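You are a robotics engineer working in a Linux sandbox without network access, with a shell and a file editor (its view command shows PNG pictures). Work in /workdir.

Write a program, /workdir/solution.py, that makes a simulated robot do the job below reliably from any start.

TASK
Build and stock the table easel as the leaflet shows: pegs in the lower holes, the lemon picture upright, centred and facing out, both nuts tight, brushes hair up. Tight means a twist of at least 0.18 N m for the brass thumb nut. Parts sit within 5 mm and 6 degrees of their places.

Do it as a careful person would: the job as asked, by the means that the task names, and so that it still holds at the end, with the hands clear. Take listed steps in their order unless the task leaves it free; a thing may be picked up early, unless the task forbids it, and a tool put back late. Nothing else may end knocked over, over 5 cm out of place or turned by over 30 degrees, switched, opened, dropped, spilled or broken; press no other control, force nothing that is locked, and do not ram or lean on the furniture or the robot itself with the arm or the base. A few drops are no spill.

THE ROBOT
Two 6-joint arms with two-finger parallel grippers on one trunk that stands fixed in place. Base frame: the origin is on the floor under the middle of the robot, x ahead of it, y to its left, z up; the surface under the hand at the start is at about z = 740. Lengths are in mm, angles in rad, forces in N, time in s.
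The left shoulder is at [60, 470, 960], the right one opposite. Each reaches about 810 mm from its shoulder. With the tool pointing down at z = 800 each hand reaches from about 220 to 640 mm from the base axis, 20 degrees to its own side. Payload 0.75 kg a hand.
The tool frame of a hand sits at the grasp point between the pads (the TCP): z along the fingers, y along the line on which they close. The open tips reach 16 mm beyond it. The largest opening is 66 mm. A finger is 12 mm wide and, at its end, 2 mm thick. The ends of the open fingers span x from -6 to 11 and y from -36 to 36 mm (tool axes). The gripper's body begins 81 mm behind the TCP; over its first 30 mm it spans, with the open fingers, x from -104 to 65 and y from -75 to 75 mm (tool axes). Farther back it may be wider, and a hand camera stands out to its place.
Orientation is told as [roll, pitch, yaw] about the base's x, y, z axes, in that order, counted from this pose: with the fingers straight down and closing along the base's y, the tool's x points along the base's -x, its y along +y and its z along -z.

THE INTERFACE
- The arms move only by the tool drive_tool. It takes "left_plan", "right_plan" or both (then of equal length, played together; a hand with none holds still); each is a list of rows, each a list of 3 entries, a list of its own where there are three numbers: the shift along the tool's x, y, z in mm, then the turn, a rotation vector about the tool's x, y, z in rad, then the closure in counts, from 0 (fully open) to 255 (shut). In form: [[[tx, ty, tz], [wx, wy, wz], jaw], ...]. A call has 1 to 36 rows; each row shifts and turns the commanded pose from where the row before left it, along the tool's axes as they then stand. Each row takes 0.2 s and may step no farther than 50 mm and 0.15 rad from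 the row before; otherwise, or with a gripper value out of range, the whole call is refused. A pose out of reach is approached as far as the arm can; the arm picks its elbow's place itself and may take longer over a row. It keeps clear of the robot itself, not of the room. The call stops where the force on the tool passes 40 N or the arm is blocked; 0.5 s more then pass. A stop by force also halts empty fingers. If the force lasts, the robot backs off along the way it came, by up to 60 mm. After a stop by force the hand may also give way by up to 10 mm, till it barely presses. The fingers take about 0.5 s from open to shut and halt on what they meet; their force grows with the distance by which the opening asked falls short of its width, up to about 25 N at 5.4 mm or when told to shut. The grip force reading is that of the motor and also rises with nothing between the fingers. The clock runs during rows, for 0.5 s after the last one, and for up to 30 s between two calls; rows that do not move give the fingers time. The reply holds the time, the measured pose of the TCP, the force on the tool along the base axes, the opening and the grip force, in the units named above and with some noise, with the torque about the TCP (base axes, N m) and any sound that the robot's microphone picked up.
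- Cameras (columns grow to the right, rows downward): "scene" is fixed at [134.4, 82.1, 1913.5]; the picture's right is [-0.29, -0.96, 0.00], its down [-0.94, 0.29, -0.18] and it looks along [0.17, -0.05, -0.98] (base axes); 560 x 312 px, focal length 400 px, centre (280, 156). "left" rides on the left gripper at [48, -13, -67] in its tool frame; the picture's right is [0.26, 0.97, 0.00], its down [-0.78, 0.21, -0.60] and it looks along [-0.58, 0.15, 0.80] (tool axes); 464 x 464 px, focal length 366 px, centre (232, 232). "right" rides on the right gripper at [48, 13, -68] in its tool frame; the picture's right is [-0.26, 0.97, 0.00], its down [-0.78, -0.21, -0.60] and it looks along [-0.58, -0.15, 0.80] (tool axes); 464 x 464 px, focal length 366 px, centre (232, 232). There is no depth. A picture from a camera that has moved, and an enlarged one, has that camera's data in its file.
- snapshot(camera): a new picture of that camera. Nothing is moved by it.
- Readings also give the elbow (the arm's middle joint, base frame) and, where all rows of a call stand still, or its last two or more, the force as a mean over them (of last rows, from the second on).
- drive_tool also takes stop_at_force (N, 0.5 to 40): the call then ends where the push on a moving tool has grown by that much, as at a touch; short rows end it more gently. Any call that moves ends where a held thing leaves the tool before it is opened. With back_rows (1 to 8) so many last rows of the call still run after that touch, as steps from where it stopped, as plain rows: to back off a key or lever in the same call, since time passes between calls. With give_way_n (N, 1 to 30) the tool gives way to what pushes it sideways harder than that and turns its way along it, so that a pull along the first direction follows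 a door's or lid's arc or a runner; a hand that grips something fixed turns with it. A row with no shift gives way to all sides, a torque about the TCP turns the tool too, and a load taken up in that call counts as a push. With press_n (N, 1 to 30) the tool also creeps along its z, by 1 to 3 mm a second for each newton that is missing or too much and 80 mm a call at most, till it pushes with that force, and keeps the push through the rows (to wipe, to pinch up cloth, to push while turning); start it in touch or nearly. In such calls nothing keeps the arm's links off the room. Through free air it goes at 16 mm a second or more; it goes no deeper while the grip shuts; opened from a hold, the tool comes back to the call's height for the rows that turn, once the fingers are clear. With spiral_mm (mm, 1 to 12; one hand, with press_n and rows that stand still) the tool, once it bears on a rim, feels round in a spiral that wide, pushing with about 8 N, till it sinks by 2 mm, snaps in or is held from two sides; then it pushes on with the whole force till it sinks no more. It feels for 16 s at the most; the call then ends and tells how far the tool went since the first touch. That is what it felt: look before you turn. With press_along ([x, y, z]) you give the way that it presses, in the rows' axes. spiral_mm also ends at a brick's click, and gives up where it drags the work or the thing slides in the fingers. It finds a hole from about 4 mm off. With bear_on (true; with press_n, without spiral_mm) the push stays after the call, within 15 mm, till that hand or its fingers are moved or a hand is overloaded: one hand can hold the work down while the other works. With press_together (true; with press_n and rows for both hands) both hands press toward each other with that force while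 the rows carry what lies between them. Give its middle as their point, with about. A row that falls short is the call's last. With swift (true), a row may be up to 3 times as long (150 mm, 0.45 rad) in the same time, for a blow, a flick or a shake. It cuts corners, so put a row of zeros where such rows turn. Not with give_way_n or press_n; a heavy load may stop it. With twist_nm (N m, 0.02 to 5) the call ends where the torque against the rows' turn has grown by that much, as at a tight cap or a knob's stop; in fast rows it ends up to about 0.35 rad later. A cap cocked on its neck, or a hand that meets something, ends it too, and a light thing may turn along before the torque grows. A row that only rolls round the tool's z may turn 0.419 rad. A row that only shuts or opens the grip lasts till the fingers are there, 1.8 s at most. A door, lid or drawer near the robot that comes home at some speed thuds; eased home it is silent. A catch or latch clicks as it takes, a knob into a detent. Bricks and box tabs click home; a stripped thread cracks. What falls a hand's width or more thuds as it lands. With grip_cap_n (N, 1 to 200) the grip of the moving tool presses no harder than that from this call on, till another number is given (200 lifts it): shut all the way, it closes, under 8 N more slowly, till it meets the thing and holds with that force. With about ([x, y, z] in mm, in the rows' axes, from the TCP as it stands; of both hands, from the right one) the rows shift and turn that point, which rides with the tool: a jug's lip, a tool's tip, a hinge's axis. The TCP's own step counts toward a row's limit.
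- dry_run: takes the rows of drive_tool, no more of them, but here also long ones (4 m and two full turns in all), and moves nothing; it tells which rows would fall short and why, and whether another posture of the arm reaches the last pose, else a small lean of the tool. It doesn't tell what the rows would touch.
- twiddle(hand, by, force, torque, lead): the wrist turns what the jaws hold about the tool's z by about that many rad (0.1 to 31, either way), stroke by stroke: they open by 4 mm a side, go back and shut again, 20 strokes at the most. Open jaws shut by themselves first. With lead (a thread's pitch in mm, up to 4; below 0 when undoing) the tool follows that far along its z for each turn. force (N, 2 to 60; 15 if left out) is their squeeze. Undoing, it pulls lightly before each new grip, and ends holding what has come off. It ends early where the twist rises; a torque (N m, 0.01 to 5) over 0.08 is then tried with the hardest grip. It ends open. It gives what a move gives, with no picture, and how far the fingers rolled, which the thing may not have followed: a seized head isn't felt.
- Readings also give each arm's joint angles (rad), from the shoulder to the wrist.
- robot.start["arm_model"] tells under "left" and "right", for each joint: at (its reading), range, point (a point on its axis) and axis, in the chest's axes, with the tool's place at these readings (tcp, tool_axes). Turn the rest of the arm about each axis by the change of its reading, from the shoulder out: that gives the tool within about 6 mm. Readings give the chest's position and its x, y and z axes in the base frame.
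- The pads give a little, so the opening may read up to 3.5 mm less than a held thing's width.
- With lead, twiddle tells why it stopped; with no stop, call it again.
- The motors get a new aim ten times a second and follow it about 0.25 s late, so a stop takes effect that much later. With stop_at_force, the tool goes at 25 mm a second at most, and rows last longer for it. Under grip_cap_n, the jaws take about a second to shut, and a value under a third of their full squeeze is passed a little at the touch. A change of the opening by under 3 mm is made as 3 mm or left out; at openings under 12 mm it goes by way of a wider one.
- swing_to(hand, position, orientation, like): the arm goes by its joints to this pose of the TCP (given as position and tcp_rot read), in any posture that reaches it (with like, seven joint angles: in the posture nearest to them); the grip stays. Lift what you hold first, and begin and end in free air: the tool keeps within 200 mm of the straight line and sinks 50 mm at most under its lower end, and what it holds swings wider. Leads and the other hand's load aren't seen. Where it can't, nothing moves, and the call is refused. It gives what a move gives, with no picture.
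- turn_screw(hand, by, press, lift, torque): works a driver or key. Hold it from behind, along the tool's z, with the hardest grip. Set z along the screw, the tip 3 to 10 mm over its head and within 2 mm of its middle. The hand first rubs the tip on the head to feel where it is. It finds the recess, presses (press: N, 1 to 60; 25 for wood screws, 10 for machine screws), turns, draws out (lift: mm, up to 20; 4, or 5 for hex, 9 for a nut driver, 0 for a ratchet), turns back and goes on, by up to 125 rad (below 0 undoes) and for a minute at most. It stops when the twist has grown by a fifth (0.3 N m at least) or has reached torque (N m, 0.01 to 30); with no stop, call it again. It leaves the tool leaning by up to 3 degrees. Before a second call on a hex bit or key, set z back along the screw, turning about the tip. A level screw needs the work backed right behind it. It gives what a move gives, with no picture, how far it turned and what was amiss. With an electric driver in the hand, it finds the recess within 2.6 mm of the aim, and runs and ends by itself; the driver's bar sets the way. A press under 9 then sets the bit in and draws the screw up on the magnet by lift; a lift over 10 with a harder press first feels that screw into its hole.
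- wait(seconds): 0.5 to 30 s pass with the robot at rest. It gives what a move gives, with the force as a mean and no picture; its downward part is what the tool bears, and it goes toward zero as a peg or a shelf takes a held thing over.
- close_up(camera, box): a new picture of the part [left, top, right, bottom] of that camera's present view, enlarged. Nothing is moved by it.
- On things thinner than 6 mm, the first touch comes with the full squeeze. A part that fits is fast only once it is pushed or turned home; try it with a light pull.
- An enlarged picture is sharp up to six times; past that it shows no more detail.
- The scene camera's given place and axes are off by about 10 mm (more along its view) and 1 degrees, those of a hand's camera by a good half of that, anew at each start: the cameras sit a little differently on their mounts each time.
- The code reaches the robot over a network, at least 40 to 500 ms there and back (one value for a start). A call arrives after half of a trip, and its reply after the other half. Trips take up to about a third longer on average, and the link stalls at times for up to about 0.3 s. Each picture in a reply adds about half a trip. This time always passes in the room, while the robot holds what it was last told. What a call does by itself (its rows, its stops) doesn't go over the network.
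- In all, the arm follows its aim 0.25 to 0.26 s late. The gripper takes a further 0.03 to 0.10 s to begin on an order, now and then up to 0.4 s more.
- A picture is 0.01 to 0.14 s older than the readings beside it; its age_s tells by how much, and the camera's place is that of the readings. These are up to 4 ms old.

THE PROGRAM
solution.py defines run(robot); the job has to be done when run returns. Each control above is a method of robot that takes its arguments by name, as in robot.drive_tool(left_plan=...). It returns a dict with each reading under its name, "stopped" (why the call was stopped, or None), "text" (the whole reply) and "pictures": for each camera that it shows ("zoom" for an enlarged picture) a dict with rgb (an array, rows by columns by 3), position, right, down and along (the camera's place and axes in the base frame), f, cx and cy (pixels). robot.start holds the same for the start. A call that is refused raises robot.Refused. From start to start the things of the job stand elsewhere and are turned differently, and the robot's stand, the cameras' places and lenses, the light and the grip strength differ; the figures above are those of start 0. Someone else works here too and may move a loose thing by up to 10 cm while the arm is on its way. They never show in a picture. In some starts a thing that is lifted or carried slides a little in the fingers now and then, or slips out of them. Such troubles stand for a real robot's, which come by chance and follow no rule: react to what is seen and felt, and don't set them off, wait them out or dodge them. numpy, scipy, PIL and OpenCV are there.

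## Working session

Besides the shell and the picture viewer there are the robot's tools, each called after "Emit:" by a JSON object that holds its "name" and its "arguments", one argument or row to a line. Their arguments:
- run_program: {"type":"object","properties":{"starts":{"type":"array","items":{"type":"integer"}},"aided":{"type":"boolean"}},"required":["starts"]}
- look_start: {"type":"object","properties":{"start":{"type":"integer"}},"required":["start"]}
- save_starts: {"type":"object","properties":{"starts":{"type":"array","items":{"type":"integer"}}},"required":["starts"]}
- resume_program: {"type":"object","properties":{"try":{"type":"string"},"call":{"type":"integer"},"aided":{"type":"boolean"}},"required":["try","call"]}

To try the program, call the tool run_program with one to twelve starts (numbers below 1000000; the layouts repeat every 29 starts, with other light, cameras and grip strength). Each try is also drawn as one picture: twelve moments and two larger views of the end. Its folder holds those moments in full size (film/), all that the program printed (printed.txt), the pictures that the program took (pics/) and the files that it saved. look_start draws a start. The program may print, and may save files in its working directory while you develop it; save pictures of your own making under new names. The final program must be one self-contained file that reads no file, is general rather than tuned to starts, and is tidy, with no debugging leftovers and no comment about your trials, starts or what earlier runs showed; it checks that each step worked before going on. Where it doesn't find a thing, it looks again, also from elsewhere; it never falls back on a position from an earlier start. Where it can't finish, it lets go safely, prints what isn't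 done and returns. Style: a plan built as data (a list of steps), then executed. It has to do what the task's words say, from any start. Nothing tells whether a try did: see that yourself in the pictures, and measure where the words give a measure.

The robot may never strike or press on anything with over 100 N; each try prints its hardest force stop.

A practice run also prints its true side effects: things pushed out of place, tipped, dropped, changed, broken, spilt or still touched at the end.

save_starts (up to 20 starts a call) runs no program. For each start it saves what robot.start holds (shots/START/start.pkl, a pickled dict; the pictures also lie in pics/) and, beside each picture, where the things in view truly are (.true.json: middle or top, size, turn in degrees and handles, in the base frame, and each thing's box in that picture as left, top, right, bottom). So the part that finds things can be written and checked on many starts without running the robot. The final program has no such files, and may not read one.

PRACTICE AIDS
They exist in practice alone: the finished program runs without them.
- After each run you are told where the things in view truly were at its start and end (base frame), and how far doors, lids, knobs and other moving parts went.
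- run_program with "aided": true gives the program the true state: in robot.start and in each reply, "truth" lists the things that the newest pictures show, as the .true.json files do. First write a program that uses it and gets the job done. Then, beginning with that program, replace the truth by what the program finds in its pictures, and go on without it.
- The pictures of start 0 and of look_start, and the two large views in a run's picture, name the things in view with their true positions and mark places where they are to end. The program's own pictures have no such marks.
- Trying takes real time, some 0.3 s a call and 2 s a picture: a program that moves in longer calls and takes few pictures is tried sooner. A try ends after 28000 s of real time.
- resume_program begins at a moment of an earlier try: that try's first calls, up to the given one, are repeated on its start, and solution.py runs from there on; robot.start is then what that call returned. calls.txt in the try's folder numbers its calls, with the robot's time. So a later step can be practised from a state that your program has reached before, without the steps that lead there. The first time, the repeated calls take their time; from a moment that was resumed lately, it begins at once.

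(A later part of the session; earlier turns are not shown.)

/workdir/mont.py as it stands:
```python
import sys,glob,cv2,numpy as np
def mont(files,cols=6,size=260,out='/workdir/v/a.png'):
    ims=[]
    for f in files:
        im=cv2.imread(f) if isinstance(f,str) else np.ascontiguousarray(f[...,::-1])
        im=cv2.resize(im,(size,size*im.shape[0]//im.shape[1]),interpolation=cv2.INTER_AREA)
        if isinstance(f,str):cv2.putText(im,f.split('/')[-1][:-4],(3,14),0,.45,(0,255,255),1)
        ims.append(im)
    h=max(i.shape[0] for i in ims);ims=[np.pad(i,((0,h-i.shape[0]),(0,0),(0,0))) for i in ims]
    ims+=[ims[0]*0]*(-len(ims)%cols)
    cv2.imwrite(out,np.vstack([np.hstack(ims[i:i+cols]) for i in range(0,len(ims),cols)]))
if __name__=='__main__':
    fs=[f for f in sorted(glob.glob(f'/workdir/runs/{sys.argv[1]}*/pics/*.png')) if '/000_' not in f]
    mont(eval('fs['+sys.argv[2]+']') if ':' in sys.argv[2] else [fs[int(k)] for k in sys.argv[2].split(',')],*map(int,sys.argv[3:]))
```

```bash
cd /workdir; cat src/c_vision.py src/d_belief.py
```

```text
# ---------------------------------------------------------------- fitting models to pictures

def tone(rgb):
    """Brightness and two hues, all as logarithms, so that a camera's gains only shift them."""
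    level = np.log(np.asarray(rgb, np.float32) + 12)
    red, green, blue = np.moveaxis(level, -1, 0)
    return np.stack([level.mean(-1) * 0.6, red - green, (red + green) / 2 - blue], -1)


class Picture:
    """An image with its lens and the camera that took it."""

    def __init__(self, camera, rgb, focal, centre):
        self.camera, self.rgb, self.focal, self.centre = camera, rgb, focal, np.array(centre) - 0.5
        self.size = np.array(rgb.shape[1::-1])
        self.blurred = {}

    def pixels(self, points):
        return points[..., :2] / np.maximum(points[..., 2:], 1e-3) * self.focal + self.centre

    def rays(self, pixels):
        return unit(np.c_[(pixels - self.centre) / self.focal, np.ones(len(pixels))])

    def holds(self, pixels, margin=0):
        return ((pixels > margin) & (pixels < self.size - 1 - margin)).all(-1)

    def sample(self, pixels, blur=1):
        if blur not in self.blurred:
            self.blurred[blur] = cv2.GaussianBlur(self.rgb.astype(np.float32), (0, 0), 0.8 * blur)
        pixels = pixels.astype(np.float32)
        return cv2.remap(self.blurred[blur], pixels[..., 0], pixels[..., 1], cv2.INTER_LINEAR,
                         borderMode=cv2.BORDER_REPLICATE)


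IN_HOLE = -0.5


def cast(origin, rays, placed):
    """Depth, paint, shade and index of the placed shape that each ray meets first."""
    depth, shades = np.full(len(rays), 1e6), np.full(len(rays), np.nan)
    paint, who = np.zeros(len(rays), int), np.full(len(rays), -1)
    for k, (shape, T) in enumerate(placed):
        middle = move(T, shape.middle) - origin
        near = np.flatnonzero(middle @ middle - (rays @ middle) ** 2 < shape.radius ** 2)
        if not len(near):
            continue
        start, along = (origin - T[:3, 3]) @ T[:3, :3], rays[near] @ T[:3, :3]
        for solid in shape.solids:
            middle = solid.middle - start
            close = middle @ middle - (along @ middle) ** 2 < solid.radius ** 2
            if not close.any():
                continue
            entry, leave, face = solid.span(start, along[close])
            shade = 0.2 * (solid.normals[face] @ T[2, :3] - 1)
            for hole in solid.holes:
                first, last, _ = hole.span(start, along[close])
                through = (first <= entry + 0.01) & (last > entry)
                entry, shade = np.where(through, last, entry), np.where(through, IN_HOLE, shade)
            met = (entry < leave - 0.01) & (entry > 0) & (entry < depth[near[close]])
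            i = near[close][met]
            depth[i], paint[i], shades[i], who[i] = entry[met], PAINTS[solid.colour], shade[met], k
    return depth, paint, shades, who


@dataclass
class Outline:
    """Points on a shape's visible edges: where they should show, how they move with its pose, and by how
    many pixels they may be off."""
    pixels: np.ndarray
    across: np.ndarray
    contrast: np.ndarray
    slopes: np.ndarray
    grain: float
    outward: np.ndarray = None

    @property
    def weight(self):
        """What each point counts for, since neighbours err together."""
        return min(30 / len(self.pixels), 0.5) / self.grain ** 2

    def weights(self, trust):
        """The same as a matrix, for points trusted that much, allowing that the shape looks swollen or shrunk."""
        each = self.weight * trust
        common = each * self.outward
        return np.diag(each) - np.outer(common, common) / (common @ self.outward + (1.5 * self.grain) ** -2)


def outline(picture, C, shape, T, others, count=240):
    """The outline of a shape at T among others, seen from C; None where too little of it shows."""
    local = inv(C) @ T
    eye, edges = inv(local)[:3, 3], []
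    for solid in shape.solids:
        facing = np.sum((eye - solid.edges[:, :1]) * solid.faces, 2) > 0
        edges.append(solid.edges[(facing[:, 0] != facing[:, 1]) | (facing.all(1) & solid.sharp)])
        edges += [hole.edges[hole.sharp] for hole in solid.holes]
    edges = np.vstack(edges)
    lengths = norm(edges[:, 1] - edges[:, 0])
    run = (np.arange(8 * count) + 0.5) / (8 * count) * lengths.sum()
    ends = np.cumsum(lengths)
    k = np.searchsorted(ends, run)
    along = (edges[k, 1] - edges[k, 0]) / lengths[k, None]
    points = edges[k, 1] - along * (ends[k] - run)[:, None]
    seen = move(local, points)
    pixels = picture.pixels(seen)
    tangent = picture.pixels(move(local, points + 0.1 * along)) - pixels
    i = np.flatnonzero((seen[:, 2] > 15) & picture.holds(pixels, 4) & (norm(tangent) * seen[:, 2] > 0.025 * picture.focal))
    i = i[np.sort(np.unique(np.floor(pixels[i] / 2) @ (1, 4096), return_index=True)[1])]
    if len(i) < 10:
        return None
    i = i[np.unique(np.linspace(0, len(i) - 1, 2 * count).astype(int))]
    points, seen, pixels, across = points[i], seen[i], pixels[i], unit(tangent[i])[:, ::-1] * (1, -1)
    rays = picture.rays(np.vstack([pixels - 1.2 * across, pixels + 1.2 * across])) @ C[:3, :3].T
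    depth, paint, shade, who = (a.reshape(2, -1) for a in cast(C[:3, 3], rays, [(shape, T)] + others))
    beyond = (depth - norm(seen)) / (1.5 + 6 * norm(seen) / picture.focal) / np.where(who == 0, 1 if shape.symmetry else 3, 1)
    contrast = np.diff(TONES[paint] + shade[..., None] * X, axis=0)[0]
    contrast[(paint == PAINTS['brass']).any(0) & (norm(contrast) > 0.07)] = np.nan
    keep = ((beyond.min(0) > -1) & (np.abs(beyond).min(0) < 1) & (who == 0).any(0)
            & ~(norm(contrast) < 0.07) & (paint != PAINTS['black']).all(0))
    if keep.sum() < 10:
        return None
    pull = np.c_[across, -np.sum(across * seen[:, :2], 1) / seen[:, 2]] * picture.focal / seen[:, 2:] @ local[:3, :3]
    return Outline(pixels[keep], across[keep], unit(contrast[keep]), np.c_[pull, np.cross(points, pull)][keep],
                   np.hypot(0.4, shape.roughness * picture.focal / np.median(seen[keep, 2])),
                   np.diff(1.0 * (who == 0), axis=0)[0, keep])


def responses(picture, line, reach, step=1):
    """Across each point of an outline: how well the picture shows its contrast there, and any contrast."""
    offsets = step * np.arange(-reach - 1, reach + 2)[None, :, None] * line.across[:, None]
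    sideways = 1.5 * step * line.across[:, None, ::-1] * (1, -1)
    profile = sum(picture.sample(line.pixels[:, None] + offsets + k * sideways, step) for k in (-1, 0, 1)) / 3
    tones = tone(profile)
    change = (tones[:, 2:] - tones[:, :-2]) / 2
    match = np.sum(change * line.contrast[:, None], 2)
    score = np.where(np.isnan(match), 0.7 * norm(change), np.maximum(match, 0) ** 2 / (norm(change) + 1e-6))
    return score, norm(profile[:, 2:] - profile[:, :-2])


def find_edges(picture, line, reach):
    """How many pixels off each point its edge is found, and how clearly."""
    score, raw = responses(picture, line, reach)
    offsets, rows = np.arange(-reach, reach + 1), np.arange(len(score))
    inner, peaks = score[:, 1:-1], np.zeros_like(score)
    peaks[:, 1:-1] = inner * ((inner >= score[:, :-2]) & (inner > score[:, 2:]))
    k = (np.sqrt(np.minimum(peaks, 0.12)) * np.exp(-0.5 * (offsets / (0.8 * reach)) ** 2)).argmax(1)
    clarity = np.clip((peaks[rows, k] - 0.008) / 0.025, 0, 1)
    k = np.clip(k, 2, len(offsets) - 3)
    k = k + np.stack([raw[rows, k - 1], raw[rows, k], raw[rows, k + 1]]).argmax(0) - 1
    a, b, c = raw[rows, k - 1], raw[rows, k], raw[rows, k + 1]
    return offsets[k] + np.clip((a - c) / (2 * np.minimum(a - 2 * b + c, -1e-6)), -1, 1), clarity


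DRAWS = np.random.default_rng(0).standard_normal((2400, 6))


def search(picture, line, spread):
    """The step, within a spread of poses, that lays an outline best on the picture's edges."""
    thin = slice(None, None, len(line.pixels) // 120 + 1)
    line = Outline(line.pixels[thin], line.across[thin], line.contrast[thin], line.slopes[thin], line.grain)
    J, prior = line.slopes, np.linalg.inv(spread)
    sway = np.sqrt(np.sum(J @ spread * J, 1).max())
    if sway < 1.2:
        return np.zeros(6)
    step = int(sway / 10) + 1
    reach = int(3.5 * sway / step) + 4
    score = np.minimum(responses(picture, line, reach, step)[0] / 0.05, 1)
    steps = DRAWS @ np.linalg.cholesky(spread).T * np.linspace(0, 1.5, len(DRAWS))[:, None] ** 0.3
    for width in np.geomspace(max(sway / step / 2.5, 1), 0.7, 4):
        smooth = gaussian_filter1d(score, width, axis=1) * (1 + width / 1.5) ** 0.7
        at = np.clip(np.rint(steps @ J.T / step).astype(int) + reach, 0, 2 * reach)
        merit = 40 * smooth[np.arange(len(J)), at].mean(1) - 0.5 * np.sum(steps @ prior * steps, 1)
        best = steps[np.argsort(-merit)[:24]]
        narrower = np.linalg.inv(prior + 3 * J.T @ J / len(J) / (width * step) ** 2)
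        steps = np.vstack([best, np.repeat(best, 50, 0) + DRAWS[:1200] @ np.linalg.cholesky(narrower).T * 0.7])
    return best[0]


@dataclass
class Fit:
    """A pose found in a picture, the share of its outline's points that were seen there, and what that tells."""
    T: np.ndarray
    quality: float
    count: int
    information: np.ndarray


def fit(picture, C, shape, T, others, spread, sought=None):
    """Fits a shape, believed to be at T with that covariance, to a picture; None if it doesn't show."""
    line = outline(picture, C, shape, T, others)
    if line is None:
        return None
    prior, step = np.linalg.inv(spread), search(picture, line, spread if sought is None else sought)
    for reach in (5, 4, 3):
        line = outline(picture, C, shape, nudge(T, step), others)
        if line is None:
            return None
        error, clarity = find_edges(picture, line, reach)
        J, more = line.slopes, np.zeros(6)
        for width in np.linspace(reach / 2, max(reach / 4, 1.5 * line.grain), 4):
            pull = J.T @ line.weights(clarity / (1 + ((error - J @ more) / width) ** 2) ** 2)
            information = pull @ J
            more = np.linalg.solve(information + prior, pull @ error - prior @ step)
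        step = step + more
        if reach < 5 and np.abs(J @ more).max() < 0.4:
            break
    good = (clarity > 0.3) & (np.abs(error - J @ more) < 2 * line.grain)
    ways = (line.across @ np.array([np.cos(np.arange(12) * np.pi / 12), np.sin(np.arange(12) * np.pi / 12)])) ** 4
    worst = ((good @ ways + 3 * good.mean()) / (ways.sum(0) + 3)).min()
    return Fit(nudge(T, step), (good.mean() + worst) / 2, len(good), information)


# ---------------------------------------------------------------- what is believed of the world

class Filter:
    """The joint covariance of all small errors. Its members keep the best guesses themselves."""
    SIZE = 180

    def __init__(self):
        self.P, self.members, self.used = np.zeros((self.SIZE, self.SIZE)), [], 0

    def enrol(self, member, count):
        member.slot = slice(self.used, self.used + count)
        self.used += count
        self.members.append(member)

    def reset(self, slot, covariance):
        self.P[slot], self.P[:, slot] = 0, 0
        self.P[slot, slot] = covariance

    def state(self):
        return self.P.copy(), [vars(member).copy() for member in self.members]

    def restore(self, state):
        self.P = state[0].copy()
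        for member, saved in zip(self.members, state[1]):
            vars(member).update(saved)

    def spread(self, G):
        return G @ self.P @ G.T + np.diag([0.04] * 3 + [0.0004] * 3) ** 2

    def correct(self, G, step):
        change = self.P @ G.T @ np.linalg.solve(self.spread(G), step)
        for member in self.members:
            member.absorb(change[member.slot])

    def narrowed(self, G, information):
        link = self.P @ G.T
        P = self.P - link @ np.linalg.solve(np.eye(6) + information @ self.spread(G), information) @ link.T
        return (P + P.T) / 2


class Frame:
    """A pose that is known roughly, in the base frame or riding on a parent."""

    def __init__(self, belief, name):
        self.belief, self.name, self.parent, self.local = belief, name, None, None
        belief.enrol(self, 6)

    @property
    def T(self):
        if self.local is None:
            raise Trouble(f'the {self.name} has been lost from sight')
        return self.local if self.parent is None else self.parent.T @ self.local

    def absorb(self, change):
        if self.local is not None:
            self.local = nudge(self.local, change)

    def slopes(self):
        """Its twist in the base frame for each error that the filter holds."""
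        J = np.zeros((6, Filter.SIZE)) if self.parent is None else self.parent.slopes()
        J[:, self.slot] = adjoint(self.T)
        return J

    def covariance(self, sigmas, pivot):
        """That of shifts and turns along the axes of a pivot, told in its own axes."""
        A = adjoint(inv(self.T) @ pivot)
        return A @ np.diag(np.square(sigmas)) @ A.T

    def put(self, T, sigmas, parent=None, pivot=None):
        self.parent, self.local = parent, T if parent is None else inv(parent.T) @ T
        self.belief.reset(self.slot, self.covariance(sigmas, shift(T[:3, 3]) if pivot is None else pivot))


def doubt(shifted, turned_by):
    return np.array([shifted] * 3 + [turned_by] * 3)


def flat_doubt(shifted, turned_by):
    return np.array([shifted, shifted, 0.15, 0.001, 0.001, turned_by])


def relative(frame, to):
    """How the filter's errors move a frame, in its own axes, as seen from another."""
    return adjoint(inv(frame.T)) @ (frame.slopes() - to.slopes())


class Thing(Frame):
    """A thing of the job or near it; until it is found it has no pose."""

    def __init__(self, belief, name, kind):
        super().__init__(belief, name)
        self.kind, self.shape, self.handled, self.play, self.quality = kind, SHAPES[kind], False, None, None
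        self.last_seen = None

    def loosen(self, share=1.0):
        """Allows that it has moved by a share of its play."""
        play = self.covariance(doubt(2, 0.012), shift(self.middle)) if self.play is None else self.play
        self.belief.P[self.slot, self.slot] += share ** 2 * play

    def lose(self):
        self.last_seen, self.parent, self.local = self.middle, None, None

    @property
    def found(self):
        return self.local is not None and (not isinstance(self.parent, Thing) or self.parent.found)

    @property
    def middle(self):
        return move(self.T, self.shape.middle)


class Joints:
    """An arm's true angles: the readings plus a fixed error, one that drifts with posture, and rounding."""
    FIXED, DRIFT, ROUNDING = np.array([0.02, 0.01, 0.012, 0.045, 0.03, 0.04]), 0.0018, 0.0005

    def __init__(self, belief, side, reading):
        self.belief, self.side, self.reading, self.errors = belief, side, reading, np.zeros((3, 6))
        belief.enrol(self, 18)
        belief.reset(self.slot, np.diag(np.r_[self.FIXED, [self.DRIFT] * 6, [self.ROUNDING] * 6] ** 2))

    @property
    def q(self):
        return self.reading + self.errors.sum(0)

    @property
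    def T(self):
        return forward(self.side, self.q)

    def absorb(self, change):
        self.errors = self.errors + change.reshape(3, 6)

    def slopes(self):
        J = np.zeros((6, Filter.SIZE))
        J[:, self.slot] = np.tile(screws(self.side, self.q), 3)
        return J

    def moved(self, reading):
        kept = np.exp(-norm(reading - self.reading) / 0.6)
        keep, P = np.repeat([1, kept, 0], 6), self.belief.P
        P[self.slot] *= keep[:, None]
        P[:, self.slot] *= keep
        P[self.slot, self.slot] += np.diag(np.repeat([0, self.DRIFT, self.ROUNDING], 6) ** 2 * (1 - keep ** 2))
        self.reading, self.errors = reading, self.errors * keep.reshape(3, 6)
```

```bash
cd /workdir; cat src/a_geometry.py src/b_shapes.py
```

```text
"""Builds and stocks the table easel with two arms.

Every thing has a solid model. One Kalman filter holds the poses of the things and of the cameras together
with the errors of the joints, and is fed by fitting the models' edges to pictures. Grasps and paths are
chosen against these models, and the steps of PLAN are then carried out and checked one after the other.
Lengths are in mm, angles in rad; poses are 4 x 4 matrices.
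"""
import copy
import itertools
from dataclasses import dataclass, replace

import cv2
import numpy as np
from scipy.ndimage import gaussian_filter1d
from scipy.sparse.csgraph import dijkstra
from scipy.spatial import ConvexHull
from scipy.spatial.transform import Rotation

# ---------------------------------------------------------------- poses

X, Y, Z = np.eye(3)
DOWN = np.diag([-1.0, 1.0, -1.0])
TABLE_Z = 740.0


class Trouble(Exception):
    """A step did not go as it should."""


class Stopped(Trouble):
    """The robot ended a move early."""


def norm(v):
    return np.linalg.norm(v, axis=-1)


def unit(v):
    return np.asarray(v, float) / norm(v)[..., None]


def pose(rot=np.eye(3), place=(0, 0, 0)):
    T = np.eye(4)
    T[:3, :3], T[:3, 3] = rot, place
    return T


def shift(*place):
    return pose(place=np.ravel(place))


def turn(axis, angle):
    return pose(Rotation.from_rotvec(np.asarray(axis, float) * angle).as_matrix())


def turn_about(point, axis, angle):
    return shift(point) @ turn(axis, angle) @ shift(-np.asarray(point))


def inv(T):
    return pose(T[:3, :3].T, -T[:3, :3].T @ T[:3, 3])


def move(T, points):
    return np.asarray(points, float) @ T[:3, :3].T + T[:3, 3]


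def nudge(T, step):
    """T after a shift and a turn along its own axes."""
    return T @ pose(Rotation.from_rotvec(step[3:]).as_matrix(), step[:3])


def gap(A, B):
    """The step that nudges A onto B."""
    D = inv(A) @ B
    return np.r_[D[:3, 3], Rotation.from_matrix(D[:3, :3]).as_rotvec()]


def between(A, B, spacing=8.0):
    """Poses on the straight way from A to B, both included."""
    step = gap(A, B)
    count = int(max(norm(step[:3]), 150 * norm(step[3:])) / spacing) + 2
    return np.array([nudge(A, step * s) for s in np.linspace(0, 1, count)])


def adjoint(T):
    R = T[:3, :3]
    return np.block([[R, np.cross(T[:3, 3], R.T).T], [np.zeros((3, 3)), R]])


def angle_between(a, b):
    return np.arctan2(norm(np.cross(a, b)), np.sum(a * b, -1))


def swing(a, b):
    """The least turn that takes direction a to direction b."""
    axis = np.cross(a, b)
    if norm(axis) < 1e-9:
        axis = np.cross(a, X if abs(unit(a)[0]) < 0.9 else Y)
    return turn(unit(axis), angle_between(a, b))


def heading(v):
    return np.arctan2(v[1], v[0])


# ---------------------------------------------------------------- kinematics

SIDES = {'left': 1.0, 'right': -1.0}
UPPER_ARM, FOREARM, HAND = np.array([59.55, 0.0, 300.0]), 300.0, 199.8
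JOINT_LOW = np.array([-1.5, -1.3, 0.42, -2.95, 0.22, -2.95])
JOINT_HIGH = np.array([1.9, 1.21, 2.85, 2.95, 1.85, 2.95])


def shoulder(side):
    return np.array([60.0, 470.0 * side, 960.0])


def hinge(axis, angle):
    """Stacked turns about the y (1) or z (2) axis."""
    i, j = (axis + 1) % 3, (axis + 2) % 3
    T = np.broadcast_to(np.eye(4), np.shape(angle) + (4, 4)).copy()
    T[..., i, i] = T[..., j, j] = np.cos(angle)
    T[..., j, i] = np.sin(angle)
    T[..., i, j] = -T[..., j, i]
    return T


def chain(side, q):
    """The frames of the six joints and of the tool, for one posture or a stack of them."""
    frames = [shift(shoulder(side)) @ hinge(2, -side * q[..., 0])]
    frames.append(frames[-1] @ hinge(1, q[..., 1]))
    frames.append(frames[-1] @ shift(UPPER_ARM) @ hinge(1, q[..., 2]))
    frames.append(frames[-1] @ shift(0, 0, FOREARM) @ hinge(2, -side * q[..., 3]))
    frames.append(frames[-1] @ hinge(1, q[..., 4]))
    frames.append(frames[-1] @ hinge(2, -side * q[..., 5]))
    return frames + [frames[-1] @ shift(0, 0, HAND)]


def forward(side, q):
    return chain(side, q)[-1]


def screws(side, q):
    """The tool's twist in the base frame for each joint's turn."""
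    frames = chain(side, q)[:6]
    axes = np.array([F[:3, 1] if j in (1, 2, 4) else -side * F[:3, 2] for j, F in enumerate(frames)])
    return np.c_[np.cross([F[:3, 3] for F in frames], axes), axes].T


def inverse(side, T):
    """Joint angles for a tool pose or a stack of them; NaN where it is out of reach."""
    wrist = T[..., :3, 3] - HAND * T[..., :3, 2] - shoulder(side)
    waist = np.arctan2(wrist[..., 1], wrist[..., 0])
    length, crook = norm(UPPER_ARM), np.arctan2(UPPER_ARM[0], UPPER_ARM[2])
    cosine = (norm(wrist) ** 2 - length ** 2 - FOREARM ** 2) / (2 * length * FOREARM)
    bend = np.arccos(np.where(np.abs(cosine) < 1, cosine, np.nan))
    lift = np.arctan2(norm(wrist[..., :2]), wrist[..., 2])
    lift = lift - np.arctan2(FOREARM * np.sin(bend), length + FOREARM * cosine)
    M = hinge(1, -lift - bend) @ hinge(2, -waist) @ T
    return np.stack([-side * waist, lift - crook, bend + crook, -side * np.arctan2(M[..., 1, 2], M[..., 0, 2]),
                     np.arccos(np.clip(M[..., 2, 2], -1, 1)), -side * np.arctan2(M[..., 2, 1], -M[..., 2, 0])], -1)


def slack(q):
    """How far a posture is from the nearest bound of the joints; below 0 when beyond it."""
    return np.nan_to_num(np.minimum(q - JOINT_LOW, JOINT_HIGH - q).min(-1), nan=-1.0)


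# ---------------------------------------------------------------- solid models

# Brightness and two hues of each colour (see tone), counted from the table's, and how much they vary.
COLOURS = {
    'table': ((0, 0, 0), (0.18, 0.05, 0.05)),
    'wood': ((0.13, 0.36, 0.29), (0.2, 0.1, 0.1)),
    'dark': ((-0.23, 0.44, 0.19), (0.13, 0.1, 0.09)),
    'white': ((0.25, 0.16, -0.08), (0.17, 0.06, 0.1)),
    'brass': ((0, 0.33, 0.7), (0.22, 0.14, 0.3)),
    'yellow': ((0.12, 0.38, 1.0), (0.2, 0.14, 0.26)),
    'green': ((-0.12, -0.22, 0.27), (0.2, 0.12, 0.1)),
    'teal': ((-0.25, -0.39, -0.46), (0.25, 0.16, 0.15)),
    'red': ((-0.13, 0.95, 0.4), (0.2, 0.25, 0.16)),
    'blue': ((-0.08, -0.05, -0.65), (0.2, 0.15, 0.22)),
    'print': ((0.15, 0.2, 0.15), (0.3, 0.15, 0.45)),
    'hair': ((-0.25, 0.65, 0.65), (0.18, 0.2, 0.25)),
    'black': ((-0.4, 0.16, -0.11), (0.2, 0.06, 0.08))}
PAINTS = {colour: k for k, colour in enumerate(COLOURS)}
TONES, TONE_SPREADS = np.array(list(COLOURS.values()), np.float32).transpose(1, 0, 2)


def box(xs, ys, zs):
    return np.array(list(itertools.product(xs, ys, zs)), float)


def lathe(profile, at=(0, 0), count=24):
    """Points of a turned shape from (height, radius) pairs."""
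    angle = np.arange(count) * 2 * np.pi / count
    ring = np.c_[np.cos(angle), np.sin(angle)]
    return np.vstack([np.c_[at + radius * 1.005 * ring, np.full(count, z)] for z, radius in profile])


class Solid:
    """The convex hull of some points, less its holes."""

    def __init__(self, points, colour='black', holes=()):
        self.points, self.colour = np.array(points, float), colour
        self.holes = [Solid(hole) for hole in holes]
        hull = ConvexHull(self.points)
        planes, self.triangles = hull.equations, hull.simplices
        first = np.unique(np.round(planes, 4) + 0.0, axis=0, return_index=True)[1]
        self.normals, self.offsets = planes[first, :3], planes[first, 3]
        edges = np.array([(*np.delete(corners, k), i, j) for i, corners in enumerate(hull.simplices)
                          for k, j in enumerate(hull.neighbors[i])
                          if i < j and planes[i, :3] @ planes[j, :3] < 0.99999])
        self.edges, self.faces = self.points[edges[:, :2]], planes[edges[:, 2:], :3]
        self.sharp = np.sum(self.faces[:, 0] * self.faces[:, 1], 1) < 0.6
        self.low, self.high = self.points.min(0), self.points.max(0)
        self.middle = (self.low + self.high) / 2
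        self.radius = norm(self.points - self.middle).max()

    def span(self, origin, rays):
        """Where rays enter and leave the hull, and the face that they enter by."""
        slope = rays @ self.normals.T
        slope[np.abs(slope) < 1e-9] = 1e-9
        reach = -(self.normals @ origin + self.offsets) / slope
        entry = np.where(slope < 0, reach, -1e9)
        return entry.max(1), np.where(slope > 0, reach, 1e9).min(1), entry.argmax(1)

    def distance(self, points):
        """A lower bound of the points' distances from the hull; below 0 inside."""
        beyond = np.maximum(self.low - points, points - self.high)
        outside = np.where(beyond.max(1) > 0, norm(np.maximum(beyond, 0)), -1e9)
        return np.maximum((points @ self.normals.T + self.offsets).max(1), outside)

    def skin(self, spacing):
        """Points spread over the hull."""
        patches = []
        for corners in self.points[self.triangles]:
            count = int(2 * norm(corners - np.roll(corners, 1, 0)).max() / spacing) + 1
            a, b = np.triu_indices(count + 1)
            patches.append(np.c_[a, b - a, count - b] @ corners / count)
        points = np.vstack([self.points] + patches)
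        return points[np.unique(np.floor(points / spacing + 0.37), axis=0, return_index=True)[1]]


class Shape:
    """Solids that move together. Its symmetry about z is 1, 2 or, for a turned shape, 0."""

    def __init__(self, solids, symmetry=1, roughness=0.12):
        self.solids, self.symmetry, self.roughness, self.colour = solids, symmetry, roughness, solids[0].colour
        self.points = np.vstack([solid.points for solid in solids])
        self.low, self.high = self.points.min(0), self.points.max(0)
        self.middle = (self.low + self.high) / 2
        self.radius = norm(self.points - self.middle).max()

    def skin(self, spacing):
        return np.vstack([solid.skin(spacing) for solid in self.solids])

    def bottom(self, T):
        return move(T, self.points)[:, 2].min()

    def settled(self, up):
        """Its direction that is up after it has been laid down with about that one up."""
        hull = Solid(self.points)
        for _ in range(3):
            depths = -(hull.normals @ self.middle + hull.offsets) / np.maximum(-hull.normals @ up, 1e-6)
            up = -hull.normals[depths.argmin()]
        return up


def symmetries(shape, count):
    count = shape.symmetry or count
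    return hinge(2, np.arange(count) * 2 * np.pi / count)


# The easel's frame leans back. Its origin is midway between the floors of the sockets, its z along the posts.
PLATE_Z, TRAY_Z, SOCKET_DEPTH = 18.0, 38.0, 32.5
EASEL = shift(10.2, 50, 51.4) @ turn(Y, np.radians(8.3)) @ shift(0, 0, -SOCKET_DEPTH)
POSTS = {'upright 1': -70.0, 'upright 2': 70.0}
WELLS = {'yellow': (-52, -100), 'green': (-52, -150), 'teal': (1, -125), 'red': (55, -100), 'blue': (55, -150)}
POST_LENGTH, STUD_TOP, PEG_HOLE, HOLDER_FLOOR = 235.3, 261.0, 55.3, 6.0


def base_shape():
    def disc(well, radius):
        return lathe([(TRAY_Z, radius), (TRAY_Z + 0.1, radius)], WELLS[well])

    radii = {'yellow': 15.65, 'green': 15.65, 'teal': 23.65, 'red': 5.45, 'blue': 5.45}
    sockets = [move(EASEL, box((-7.4, 7.4), (y - 11.4, y + 11.4), (0, SOCKET_DEPTH))) for y in POSTS.values()]
    wells = [lathe([(PLATE_Z + 1, radii[name]), (TRAY_Z, radii[name])], at) for name, at in WELLS.items()]
    rings = [Solid(disc(name, radii[name] + 5.6), name, [disc(name, radii[name] + 0.8)]) for name in WELLS if name != 'teal']
    return Shape([Solid(box((-75, 75), (-175, 175), (3.8, PLATE_Z - 0.3)), 'wood'),
                  Solid(move(EASEL, box((-18.8, 18.8), (-100, 100), (-10, SOCKET_DEPTH))), 'wood', sockets),
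                  Solid(box((-74, 74), (-174, -76.1), (PLATE_Z - 0.5, TRAY_Z)), 'wood', wells)] + rings)


def upright_shape():
    wood = np.vstack([box((-7, 7), (-11, 11), (1.4, POST_LENGTH - 1.4)), box((-5.4, 5.4), (-9.4, 9.4), (0, POST_LENGTH))])
    bores = [lathe([(-7, 4.35), (7, 4.35)], (z, 0))[:, ::-1] for z in (PEG_HOLE, PEG_HOLE + 40)]
    stud = lathe([(POST_LENGTH, 2.9), (STUD_TOP, 2.9)], count=16)
    return Shape([Solid(wood, 'wood', bores), Solid(stud, 'brass')], 2)


def slots(zs):
    return [box((-8, 8), (y - 12, y + 12), zs) for y in (-70, 70)]


def turned(*pieces, roughness=0.12):
    return Shape([Solid(lathe(profile), colour, [lathe(bore) for bore in bores])
                  for colour, profile, *bores in pieces], 0, roughness)


def pot_shape(colour):
    return turned((colour, [(0, 14), (0.8, 14.9), (29.7, 15)]), (colour, [(29.7, 15.9), (38.8, 15.9), (40, 14.9)]))


def brush_shape(colour):
    """Its bright ferrule mirrors the table."""
    return turned((colour, [(0, 3), (25, 4), (60, 5.2), (88, 5.9), (95.5, 5.8)]), ('table', [(95.5, 5.8), (132, 4.3)]),
                  ('hair', [(132, 4.2), (137, 4.7), (144, 3.2), (150.5, 0.5)]))


SHAPES = {
    'base': base_shape(),
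    'leaflet': Shape([Solid(np.vstack([box((-73, -71), (-210, 210), (0,)), box((71, 73), (-210, 210), (266,))]), 'white')]),
    'canvas': Shape([Solid(box((-8, 8), (-90, 90), (0, 130)), 'white')]),
    'holder': Shape([Solid(box((-29.5, 29.5), (-59.5, 59.5), (0, HOLDER_FLOOR)), 'white')]
                    + [Solid(box(xs, (-60, 60), (0, 24)), 'white') for xs in ((-30, -8.7), (8.7, 30))], 2),
    'rack': Shape([Solid(box((-30, 30), (-85, 85), (0, 24)), 'white',
                         [lathe([(4, 4.5), (24, 4.5)], (0, y)) for y in (-60, -20, 20, 60)])], 2),
    'ledge': Shape([Solid(box((-36, 16), (-105, 105), (0, 13.8)), 'wood', slots((0, 13.8))),
                    Solid(box((-36, -29), (-105, 105), (13.8, 20.5)), 'wood')]),
    'upright': upright_shape(),
    'rail': Shape([Solid(box((-12, 12), (-92, 92), (0, 13.8)), 'wood',
                         [lathe([(0, 4), (13.8, 4)], (0, y)) for y in (-70, 70)])], 2),
    'clamp': Shape([Solid(box((-32.8, 16), (-95, 95), (8, 19.6)), 'dark', slots((8, 19.6)))]
                   + [Solid(box(xs, (-45, 45), (0, 8)), 'dark') for xs in ((-32.8, -26.5), (10, 16))]),
    'cup': turned(('teal', [(0, 21), (56, 25.1)], [(3, 19.2), (56, 23.1)])),
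    'yellow pot': pot_shape('yellow'),
    'green pot': pot_shape('green'),
    'red brush': brush_shape('red'),
    'blue brush': brush_shape('blue'),
    'nut': turned(('brass', [(5, 13), (14.6, 13), (16, 12.3)], [(5, 3.3), (16, 3.3)]),
                  ('brass', [(0, 8.8), (5, 8.8)], [(0, 3.3), (5, 3.3)]), roughness=0.2),
    'peg': turned(('dark', [(18, 7), (45, 7), (46, 6.2)]), ('dark', [(0, 2.6), (1.3, 3.9), (18, 3.9)])),
}
CANVAS_IN_HOLDER = Shape(SHAPES['canvas'].solids
                         + [Solid(solid.points - HOLDER_FLOOR * Z, 'white') for solid in SHAPES['holder'].solids], 2)

PAD = np.array([3.7, 0.0, 8.0])
WIDEST = 66.0
FINGER_TIP = np.array([(x, y, 16) for x in (-1.5, 9) for y in (0, 1.5)]
                      + [(x, y, -10) for x in (-12, 16.5) for y in (2.5, 13)], float)
FINGER_ROOT = np.vstack([FINGER_TIP[4:], box((-24, 27), (5.5, 26), (-42,)), box((-31, 33), (7, 28), (-56,)),
                         box((-22, 25), (8, 28), (-78,))])
MOUNT = np.array([(x, y, z) for y in (-23, 23)
                  for x, z in ((-108, -97), (-118, -120), (-75, -143), (-40, -139), (-40, -113), (-62, -111))], float)


def hand_pieces(side):
    """The hulls of a gripper without its fingers, in the tool frame."""
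    return [box((-23, 24), (-77, 77), (-105, -76)), box((20, 62), (-30 * side, 0), (-98, -74)),
            box((-42, 14), (-23, 23), (-140, -88)), MOUNT, box((-32, 32), (-32, 32), (-225, -140))]


def swollen(points, by):
    return (points[:, None] + by * np.vstack([np.eye(3), -np.eye(3)])).reshape(-1, 3)


FINGERS = {sign: Shape([Solid(swollen(piece, 1.2) * (1, sign, 1)) for piece in (FINGER_TIP, FINGER_ROOT)])
           for sign in (1, -1)}
HANDS = {side: Shape([Solid(piece) for piece in hand_pieces(side)]) for side in SIDES.values()}
UPPER_LINK = Shape([Solid(box((-35, 35), (-50, 50), (-50, 335))), Solid(box((0, 95), (-50, 50), (265, 335))),
                    Solid(box((-70, 70), (-70, 70), (-70, 50)))])
LOWER_LINK = Shape([Solid(box((-32, 32), (-42, 42), (-30, FOREARM)))])
```

```bash
cd /workdir; cat rp.py t_e.py dev.py; cat lg.sh; cat mock.py
```

```text
import os,sys;os.environ['NOOV']='1'
from harness import *
import harness
S['log']=sys.stdout
def setup(run,call):
    key,rec=pickle.load(open(glob.glob(f'runs/{run}*/rec{call}.pkl')[0],'rb'))
    return load(key)[0],rec
def feed(w,e):
    for a,q,wd in zip(w.arms,e['q'],e['width']):
        if np.abs(q-a.joints.reading).max()>1e-4:a.joints.moved(q)
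        a.width=wd
    S['truth']=e['truth'];S['calls']=e['call']
    return [Picture([a.camera for a in w.arms if a.name==p[0]][0],p[1] if p[1].ndim==3 else cv2.imdecode(p[1],1),*p[2:]) for p in e['pics']]
def draw(w,picture,things,around,size=440,pad=30,dots=True):
    px=picture.pixels(move(inv(picture.camera.T)@around.T,around.shape.points));c=(px.min(0)+px.max(0))/2;h=min(np.ptp(px,axis=0).max()/2+pad,190)
    k=size/2/h;M=np.array([[k,0,size/2-k*c[0]],[0,k,size/2-k*c[1]]])
    im=cv2.warpAffine((255*(picture.rgb[...,::-1]/255)**.65).astype(np.uint8),M,(size,size),flags=cv2.INTER_CUBIC)
    for t in things if dots else ():
        line=outline(picture,picture.camera.T,t.shape,t.T,w.backdrop([t]))
        if line is None:continue
        e,cl=find_edges(picture,line,3)
        for p,ee,cc in zip(line.pixels[::2],e[::2],cl[::2]):
            cv2.circle(im,tuple(np.rint((M@np.r_[p,1])*8).astype(int)),9,(0,255,0) if cc>.3 and abs(ee)<2*line.grain else (255,0,0) if cc>.3 else (0,0,255),-1,cv2.LINE_AA,3)
    cv2.putText(im,str(S['calls']),(4,16),0,.5,(0,255,255));return im
def sheet(ims,cols):
    ims=ims+[ims[0]*0]*(-len(ims)%cols)
    cv2.imwrite('v/a.png',np.vstack([np.hstack(ims[i:i+cols]) for i in range(0,len(ims),cols)]))
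from rp import *
import re
lib.note=lambda *a:None
def go(s):
    run=f'037_start{s}';log=open(f'runs/{run}/log.txt').read()
    calls=[int(c) for c,k in re.findall(r'c(\d+) p\d+ CHECKPOINT (\d+)',log) if int(k) in (8,9,10,11)]
    for c in calls:
        w,rec=setup(run,c);out=[]
        for e in rec:
            pics=feed(w,e)
            if 'rail' not in e['things'] or len(e['things'])>5:continue
            w['rail'].loosen(1);w.study(pics,[w['rail']])
            st=w.belief.state();cl=w['clamp'];cl.put(w['rail'].T@shift(0,0,-39)@(np.eye(4) if w['rail'].T[:3,0]@cl.T[:3,0]>0 else turn(Z,np.pi)),[1,1,2.5,.02,.03,.01],w['rail'])
            seen=w.study(pics,[cl])[cl]
            z=move(inv(w['rail'].T),cl.middle)[2]
            out.append(f"{e['call']}:{z:.1f}" if any(seen) else f"{e['call']}:?");w.belief.restore(st)
        print(s,c,*out)
for s in sys.argv[1:]:go(s)
from harness import *
def tr(t):
    c=[x for x in S.get('truth') or [] if t.found and x['name']==KIND[t.kind] and norm(np.array(x['centre'])-t.middle)<40]
    return [(x['centre'],x['yaw']) for x in c]
def run(robot):
    w,tag,f=begin(robot)
    try:
        try:
            if tag is None:survey(w)
            S['rec']=[];note(w)
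            if not getattr(w,'roomy',0):make_room(w);w.roomy=1;note(w)
            if os.path.exists('/workdir/hook.py'):exec(open('/workdir/hook.py').read())
            for k,step in enumerate(PLAN):
                if k<len(w.done):continue
                note('STEP',step.thing,step.skill.__name__)
                carry_out(w,step)
                note('truth',tr(w[step.thing]),tr(w['canvas']),tr(w['base']));note(w)
            for step in inspect(w):print('ASTRAY',step.thing)
            note('FINISHED')
        except Trouble as e:
            note('GAVE UP',e);print('GAVE UP',e)
        let_go(w)
    except Exception as e:
        note(traceback.format_exc());print('CRASH',repr(e))
    save_rec();note('END wall %.0f cpu %.0f'%(time.time()-S['t0'],time.process_time()))
#!/bin/bash
# lg.sh RUN_startS lo hi [width]: log between calls
awk -v lo=$2 -v hi=$3 '{c=substr($1,2)+0; if(c>=lo&&c<=hi&&$0!~/CHECKPOINT|  found |   jolt /){$2="";print}}' runs/$1/log.txt | sed 's/-0\.00/0/g;s/0\.00/0/g' | cut -c1-${4:-170}
"""kinematic mock: finds planning failures and python errors offline"""
import os,sys;os.environ['NOOV']='1'
from harness import *
import harness,t_plan
C=dict(rows=0,calls=0,pics=0,width=20,acts=[])
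def call(w,control,**k):
    C['calls']+=1;r={'stopped':None}
    for a in w.arms:
        if a.name+'_plan' in k:
            C['rows']+=len(k[a.name+'_plan']);q=a.q
            for _ in range(4):q=a.sent-a.lag(q)
            a.joints.moved(q);a.width=(C['width'] if 'grip_cap_n' in k else a.width if a.load or a.width==C['width'] else 0) if a.jaw==255 else WIDEST*(1-a.jaw/255)
            a.wrench=np.zeros((2,3))
    return r
def study(w,pictures,things):
    C['pics']+=len(pictures)
    if 'f' in C and isinstance(C['f'],Centring) and any(a.jaw==255 for a in w.arms):w['canvas'].local=w['canvas'].local@shift(0,-np.clip(C['f'].offset,-2,2),0)
    f=C.get('f')
    if isinstance(f,Tightening) and f.first_lifts:f.nut.local=f.nut.local@shift(0,0,max(.3,f.first_lifts[0]-LEAD*f.turned)-f.lift)
    return {t:[True]*len(pictures) for t in things if t.found}
World.picture=lambda *a:None
def scan(a):C['pics']+=1;return {t:True for t in a.world.things.values() if t.found}
def sweep(w,wanted,around):raise Trouble('unknown')
World.call=call;World.study=study;lib.scan=scan;lib.sweep=sweep
take0=lib.take
def take(thing,carry):
    C['width']=carry.width-1;C['acts'].append(f"{carry.arm.name[0].upper()}{carry.cost:.0f}"+(f'/{carry.pick.lean}' if carry.pick.lean else '')+{'fitted':'','table':'>','aloft':'^'}[carry.target.kind]);T0=thing.T;take0(thing,carry)
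    if C.get('drop') and thing.kind!='canvas' and thing.name not in C['dropped']:
        w=carry.arm.world;C['dropped'].add(thing.name);ts=[t for t in templates(thing) if t.lift==0 and np.ptp(t.corners[:,2])<(57 if thing.kind in KEPT_UPRIGHT else 30)];t=ts[RND.integers(len(ts))]
        for k in range(500):
            T=t.pose(np.r_[move(T0,thing.shape.middle)[:2]*(1-k/1000)+RND.normal(0,25+k/10,2),RND.uniform(-3.14,3.14)])
            sk=move(T,SKINS[thing.kind])[None]
            if clearance(sk,np.zeros(sk.shape[1]),w.placed([thing]),0)[0]>6:break
        carry.arm.load=None;thing.put(T,flat_doubt(1,.01));carry.arm.open(40);C['acts'].append('!%s!'%'xyzXYZ'[np.r_[-T[2,:3],T[2,:3]].argmax()]);raise Trouble('dropped')
lib.take=take
def pr(s):
    if 'dropped' not in s:C['acts'].append('{'+s.split(': ')[-1]+'}')
lib.print=pr
for cls in (Tightening,Centring):
    def run(f,r=cls.run):
        C['f']=f;C['width']=24.5
        if isinstance(f,Tightening):C['acts'].append(f'{f.arm.name[0].upper()}{f.stroke}')
        else:f.canvas.local=f.canvas.local@shift(0,5*(-1)**N,0)
        r(f)
    cls.run=run
CK={17:'263.3_0.14_-0.92',19:'334.0_-0.87_0.92'}
def world_of(n):
    if n not in CK:return t_plan.ideal(n)
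    w=load(CK[n])[0]
    class R: Refused=KeyError
    w.robot=R
    return w
def go(n,first=0,last=99,drop=0):
    global RND;RND=np.random.default_rng(n+100*drop);C.update(drop=drop,dropped=set())
    global N;N=n
    S['log']=open(f'v/mock{n}.log','w');w=world_of(n);w.robot.Refused=KeyError;out=[];t0=time.time();C.update(rows=0,calls=0,pics=0);C.pop('f',0)
    lib.note=lambda *a:None if isinstance(a[0],World) else note(*a)
    for a in w.arms:a.anchor()
    for th in w.things.values():
        if not th.found:th.put(free_places(w,th,4,(-400,400))[0],flat_doubt(.5,.01));out.append('?'+th.name)
    def attempt(name,fn):
        C['acts']=[];t1=time.time();r0=C['rows'];ok=True
        try:fn()
        except Trouble as e:C['acts'].append(f'FAIL({e})');ok=False
        out.append(name+' '+''.join(C['acts'])+(' %ds'%(time.time()-t1) if time.time()-t1>15 else ''));return ok
    if not first:attempt('room',lambda:make_room(w))
    for k,step in enumerate(PLAN[:last]):
        note('STEP',step.thing)
        if k<first or not attempt(step.thing[:3],lambda:carry_out(w,step)):
            for a in w.arms:a.load=None;a.joints.moved(Arm.PARKED);a.anchor()
            th=w[step.thing];w.relocate(th,step.home(w));th.put(th.T,doubt(1,.01),w['base']);w.done.append(step.thing)
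    C.pop('f',0);attempt('end',lambda:(inspect(w),let_go(w)))
    print(n,w['base'].T[:2,3],*out,'cpu',round(time.time()-t0),'rows',C['rows'],C['calls'],C['pics'],sep='|',flush=True);return w
if __name__=='__main__':
    for a in sys.argv[1:]:go(*map(int,a.split(':')))
```

```bash
cd /workdir; cat harness.py dg.py; ls runs | tail -40 | tr '\n' ' '; ls runs/037_start46 | grep -v ov_ | head -30; for s in 20 21 23 24 26 27 46 48 22; do echo "== $s"; grep -a "astray canvas\|  canvas " runs/037_start$s/log.txt | cut -c1-110 | head -8; done
```

```text
import os
os.environ.setdefault('OMP_NUM_THREADS','1');os.environ.setdefault('OPENBLAS_NUM_THREADS','1')
import pickle,time,glob,traceback,json,resource,lib
from lib import *
np.set_printoptions(precision=2,suppress=True,linewidth=220)
S={'calls':0,'pics':0,'reply':None,'log':None,'rows':0}
def fmt(a):
    if isinstance(a,(float,np.floating)):return '%.2f'%a
    if isinstance(a,(list,tuple)):return '['+' '.join(map(fmt,a))+']'
    if isinstance(a,np.ndarray) and a.ndim==1:return '('+' '.join(map(fmt,a))+')'
    return '-' if a is None else str(a)
def note(*a):
    if isinstance(a[0],World):return checkpoint(a[0],len(a[0].done))
    print(f"c{S['calls']} p{S['pics']}",*map(fmt,a),file=S['log'],flush=True)
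lib.note=note
def key(r):return '%.1f_%s'%(r['time'],'_'.join('%.2f'%x for x in (r['left_joint angles'][0],r['right_joint angles'][0])))
class Counting:
    def __init__(s,robot):s.r=robot;s.start=robot.start;s.Refused=robot.Refused
    def __getattr__(s,n):
        def f(**k):
            if time.time()-S['t0']>S.get('limit',5300):raise TimeoutError('watchdog')
            r=getattr(s.r,n)(**k);S['calls']+=1;S['pics']+=n in('snapshot','close_up');S['rows']+=len(k.get('left_plan',k.get('right_plan',[])))
            if 'left_joint angles' in r:S['reply']=r
            if r.get('truth'):S['truth']=r['truth']
            if r.get('stopped'):note('STOP',r['stopped'])
            if r.get('sound') or 'sound' in r['text'] or 'hear' in r['text']:note('SOUND',[l for l in r['text'].splitlines() if 'sound' in l or 'hear' in l])
            return r
        return f
def save_rec():
    if S.get('rec'):pickle.dump((S['reckey'],S['rec']),open(f"rec{S['recname']}.pkl",'wb'))
def checkpoint(w,tag,extra=None):
    w.call('wait',seconds=0.5);r=w.robot;w.robot=None
    pickle.dump((w,tag,extra,{k:S[k] for k in('calls','pics','rows')}),open(f"/workdir/ck/{key(S['reply'])}.pkl",'wb'));w.robot=r
    if 'rec' in S:save_rec();S['rec']=[];S['reckey']=key(S['reply']);S['recname']=S['calls']
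    note('CHECKPOINT',tag,'t=%.1f'%S['reply']['time'],key(S['reply']),'rows',S['rows'],'wall %.0f cpu %.0f mb %d'%(time.time()-S['t0'],time.process_time(),resource.getrusage(0).ru_maxrss/1000))
def load(k):
    w,tag,extra,s=pickle.load(open(f'/workdir/ck/{k}.pkl','rb'))
    for t in w.things.values():t.shape=SHAPES[t.kind]
    if not hasattr(w,'setbacks'):w.setbacks=0
    if not hasattr(w,'done'):w.done=[p.thing for p in PLAN[:tag]]
    return w,tag,extra,s
def begin(robot):
    S['log']=open('log.txt','w');S['t0']=time.time();robot=Counting(robot)
    if robot.start['time']<5:return World(robot),None,None
    k=key(robot.start);t=float(k.split('_')[0])
    ks=[os.path.basename(f)[:-4] for f in glob.glob('/workdir/ck/*_'+k.split('_',1)[1]+'.pkl')]
    w,tag,extra,s=load(min(ks,key=lambda x:abs(float(x.split('_')[0])-t)));w.robot=robot;S['calls']=s['calls'];S['reply']=robot.start
    return w,tag,extra
def overlay(w,picture,things,name):
    im=np.ascontiguousarray(picture.rgb[...,::-1]).copy()
    for t in things:
        if not t.found:continue
        line=outline(picture,picture.camera.T,t.shape,t.T,w.backdrop([t]))
        if line is None:continue
        e,c=find_edges(picture,line,3)
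        for p,ee,cc in zip(line.pixels[::2],e[::2],c[::2]):
            cv2.circle(im,tuple(np.rint(p*8).astype(int)),7,(0,255,0) if cc>.3 and abs(ee)<2*line.grain else (255,0,0) if cc>.3 else (0,0,255),-1,cv2.LINE_AA,3)
    os.makedirs('ov',exist_ok=True);cv2.imwrite(f'ov_{name}.jpg',im)
study0=World.study
def study(w,pictures,things):
    things=list(things)
    if 'rec' in S:S['rec'].append(dict(call=S['calls'],q=[a.joints.reading.copy() for a in w.arms],width=[a.width for a in w.arms],pics=[(p.camera.name,cv2.imencode('.png',p.rgb,[cv2.IMWRITE_PNG_COMPRESSION,1])[1],p.focal,p.centre+0.5) for p in pictures],things=[t.name for t in things],truth=S.get('truth')))
    r=study0(w,pictures,things)
    for k,p in enumerate(pictures):overlay(w,p,things,'%04d'%(S['calls']-len(pictures)+1+k))
    return r
if not os.environ.get('NOOV'):World.study=study
def force(arm):
    r=S['reply'];return np.array(r[arm.name+'_force']),arm.excess()*1000
KIND={'base':'easel base','upright':'easel upright','peg':'ledge peg','ledge':'canvas ledge','canvas':'small lemon canvas','clamp':'canvas clamp','rail':'easel head rail','nut':'brass thumb nut','cup':'teal water cup','yellow pot':'little yellow pot','green pot':'little green pot','red brush':'short red brush','blue brush':'short blue brush','holder':'canvas holder','rack':'peg holder'}
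def true_of(t):
    tr=S.get('truth') or []
    c=[np.array(x['centre'],float) for x in tr if x['name']==KIND.get(t.kind)]
    return min(c,key=lambda p:norm(p-t.middle)) if c else None
from rp import *
def ang(g):return int(round(np.degrees(angle_between(g[:3,2],-Z))))
def diag(w,step):
    th=w[step.thing];tg=step.target(w);G=GRASPS[th.kind]
    print(th.name,th.middle,'up',th.T[:3,2],'->',tg.T[:3,3],[(t.name,t.middle.round().astype(int).tolist()) for t in w.things.values() if t.found and t is not th and norm(t.middle-th.middle)<130+t.shape.radius])
    def show(tag,s):
        ok={};pre={}
        for g in s.which:
            k=(ang(G.T[g]),*move(G.T[g],PAD).round().astype(int).tolist()[1:]);pre[k]=1
            c=s.station(g).cost
            if c<np.inf:ok[k]=min(ok.get(k,99),round(float(c),1))
        print(tag,s.arm.name,len(pre),'reach angles',sorted({k[0] for k in pre}),'ok',sorted(ok.items())[:16] if len(ok)<17 else sorted({k[0] for k in ok}))
    for s in pickers(w,th):show('pick',s)
    for a in w.arms:show('end',Reach(a,th,tg))
    t=time.time();c=plan_fetch(w,th,tg);print('plan',c.cost,c.arm and c.arm.name,c.target and c.target.kind,'%.1fs'%(time.time()-t))
if __name__=='__main__':
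  for a in sys.argv[1:]:
    k,n=a.split(':');diag(load(k)[0],PLAN[int(n)])
022_start4 023_start12 023_start4 024_start4 025_start4 026_start4 027_start4 028_start4 029_start4 030_start4 031_start4 032_start4 033_start4 034_start4 035_start4 036_start0 036_start11 036_start12 036_start13 036_start17 036_start19 036_start2 036_start3 036_start5 036_start7 036_start8 036_start9 037_start18 037_start20 037_start21 037_start22 037_start23 037_start24 037_start25 037_start26 037_start27 037_start28 037_start46 037_start48 038_start46 calls.txt
film
film.png
log.txt
ov
pics
printed.txt
rec1006.pkl
rec1031.pkl
rec1044.pkl
rec1074.pkl
rec1089.pkl
rec1119.pkl
rec1132.pkl
rec118.pkl
rec1182.pkl
rec130.pkl
rec159.pkl
rec174.pkl
rec212.pkl
rec224.pkl
rec254.pkl
rec276.pkl
rec287.pkl
rec356.pkl
rec371.pkl
rec382.pkl
rec425.pkl
rec439.pkl
rec476.pkl
== 20
c397 p190 astray canvas (-2.58 -3.99 -0.39) 2.10
c990 p353   canvas True 0.72 -4.24
c994 p354   canvas False 0.40 -3.65
c996 p355   canvas - 0.40 -3.73
c998 p356   canvas True 0.79 -5.29
c1000 p357   canvas True 0.88 -4.58
c1002 p358   canvas True 0.51 -2.30
c1004 p359   canvas True 0.66 -1.15
== 21
c418 p192 astray canvas (0.24 -1.64 -1.54) 1.25
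c1086 p360   canvas True 0.91 -0.61
c1320 p468 astray canvas (-0.32 0.13 -1.96) 2.27
== 23
c447 p209 astray canvas (0.68 1.26 -0.17) 1.55
c1138 p376   canvas True 0.86 1.44
c1407 p494 astray canvas (0.34 1.51 0.20) 1.71
== 24
c455 p195 astray canvas (0.87 1.21 -0.93) 1.03
c1145 p380   canvas False 0.44 0.44
c1147 p381   canvas False 0.37 -0.23
c1149 p382   canvas True 0.61 1.05
== 26
c445 p203 astray canvas (0.60 -0.90 -1.86) 2.72
== 27
c489 p208 astray canvas (-0.15 0.09 -0.49) 0.97
c1065 p361   canvas True 0.88 -0.07
c1335 p479 astray canvas (-0.38 -0.34 -0.21) 1.80
== 46
c424 p201 astray canvas (1.67 0.44 -1.78) 0.68
c952 p339   canvas True 0.82 0.67
c1204 p456 astray canvas (-1.15 0.50 -1.33) 2.27
== 48
c437 p198 astray canvas (-0.32 -0.20 -0.91) 2.05
c1182 p428   canvas True 0.60 -0.17
c1499 p561 astray canvas (-0.42 -3.30 -1.55) 2.78
== 22
```

```bash
cd /workdir; tail -5 runs/036_start3/printed.txt | cut -c1-300; for s in 0 11 12 13 17 19 2 3 5 7 8 9; do echo "$s $(grep -a 'STEP\|FINISHED\|GAVE' runs/036_start$s/log.txt | tail -1)"; done; cat ov.py; python3 ov.py 037_start46 952,1186,1193 3 460
```

```text
nut 2: the nut 2 could not be got hold of
nut 2: the nut 2 could not be got hold of
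nut 2: the nut 2 could not be got hold of
nut 2: the nut 2 could not be got hold of
GAVE UP the nut 2 could not be put in its place
0 c236 p94 GAVE UP the upright 2 could not be put in its place
11 c917 p353 GAVE UP the nut 1 could not be put in its place
12 c1177 p457 FINISHED
13 c245 p105 GAVE UP not found: peg 2
17 c434 p154 GAVE UP the ledge could not be put in its place
19 c656 p282 GAVE UP the nut 1 could not be put in its place
2 c1416 p501 FINISHED
3 c967 p345 GAVE UP the nut 2 could not be put in its place
5 c301 p119 GAVE UP the ledge could not be put in its place
7 c696 p276 GAVE UP the nut 1 could not be put in its place
8 c1833 p518 GAVE UP the canvas could not be put in its place
9 c1296 p482 GAVE UP the blue brush could not be put in its place
import sys,glob
from mont import mont
fs=sorted(glob.glob(f'/workdir/runs/{sys.argv[1]}*/ov_*.jpg'))
num=lambda f:int(f[-8:-4]);a=sys.argv[2]
if ':' in a:
    lo,hi,*st=map(int,a.split(':'));fs=[f for f in fs if lo<=num(f)<=hi][::st[0] if st else 1]
else:fs=[min(fs,key=lambda f:abs(num(f)-int(k))) for k in a.split(',')]
mont(fs,*map(int,sys.argv[3:]))
```

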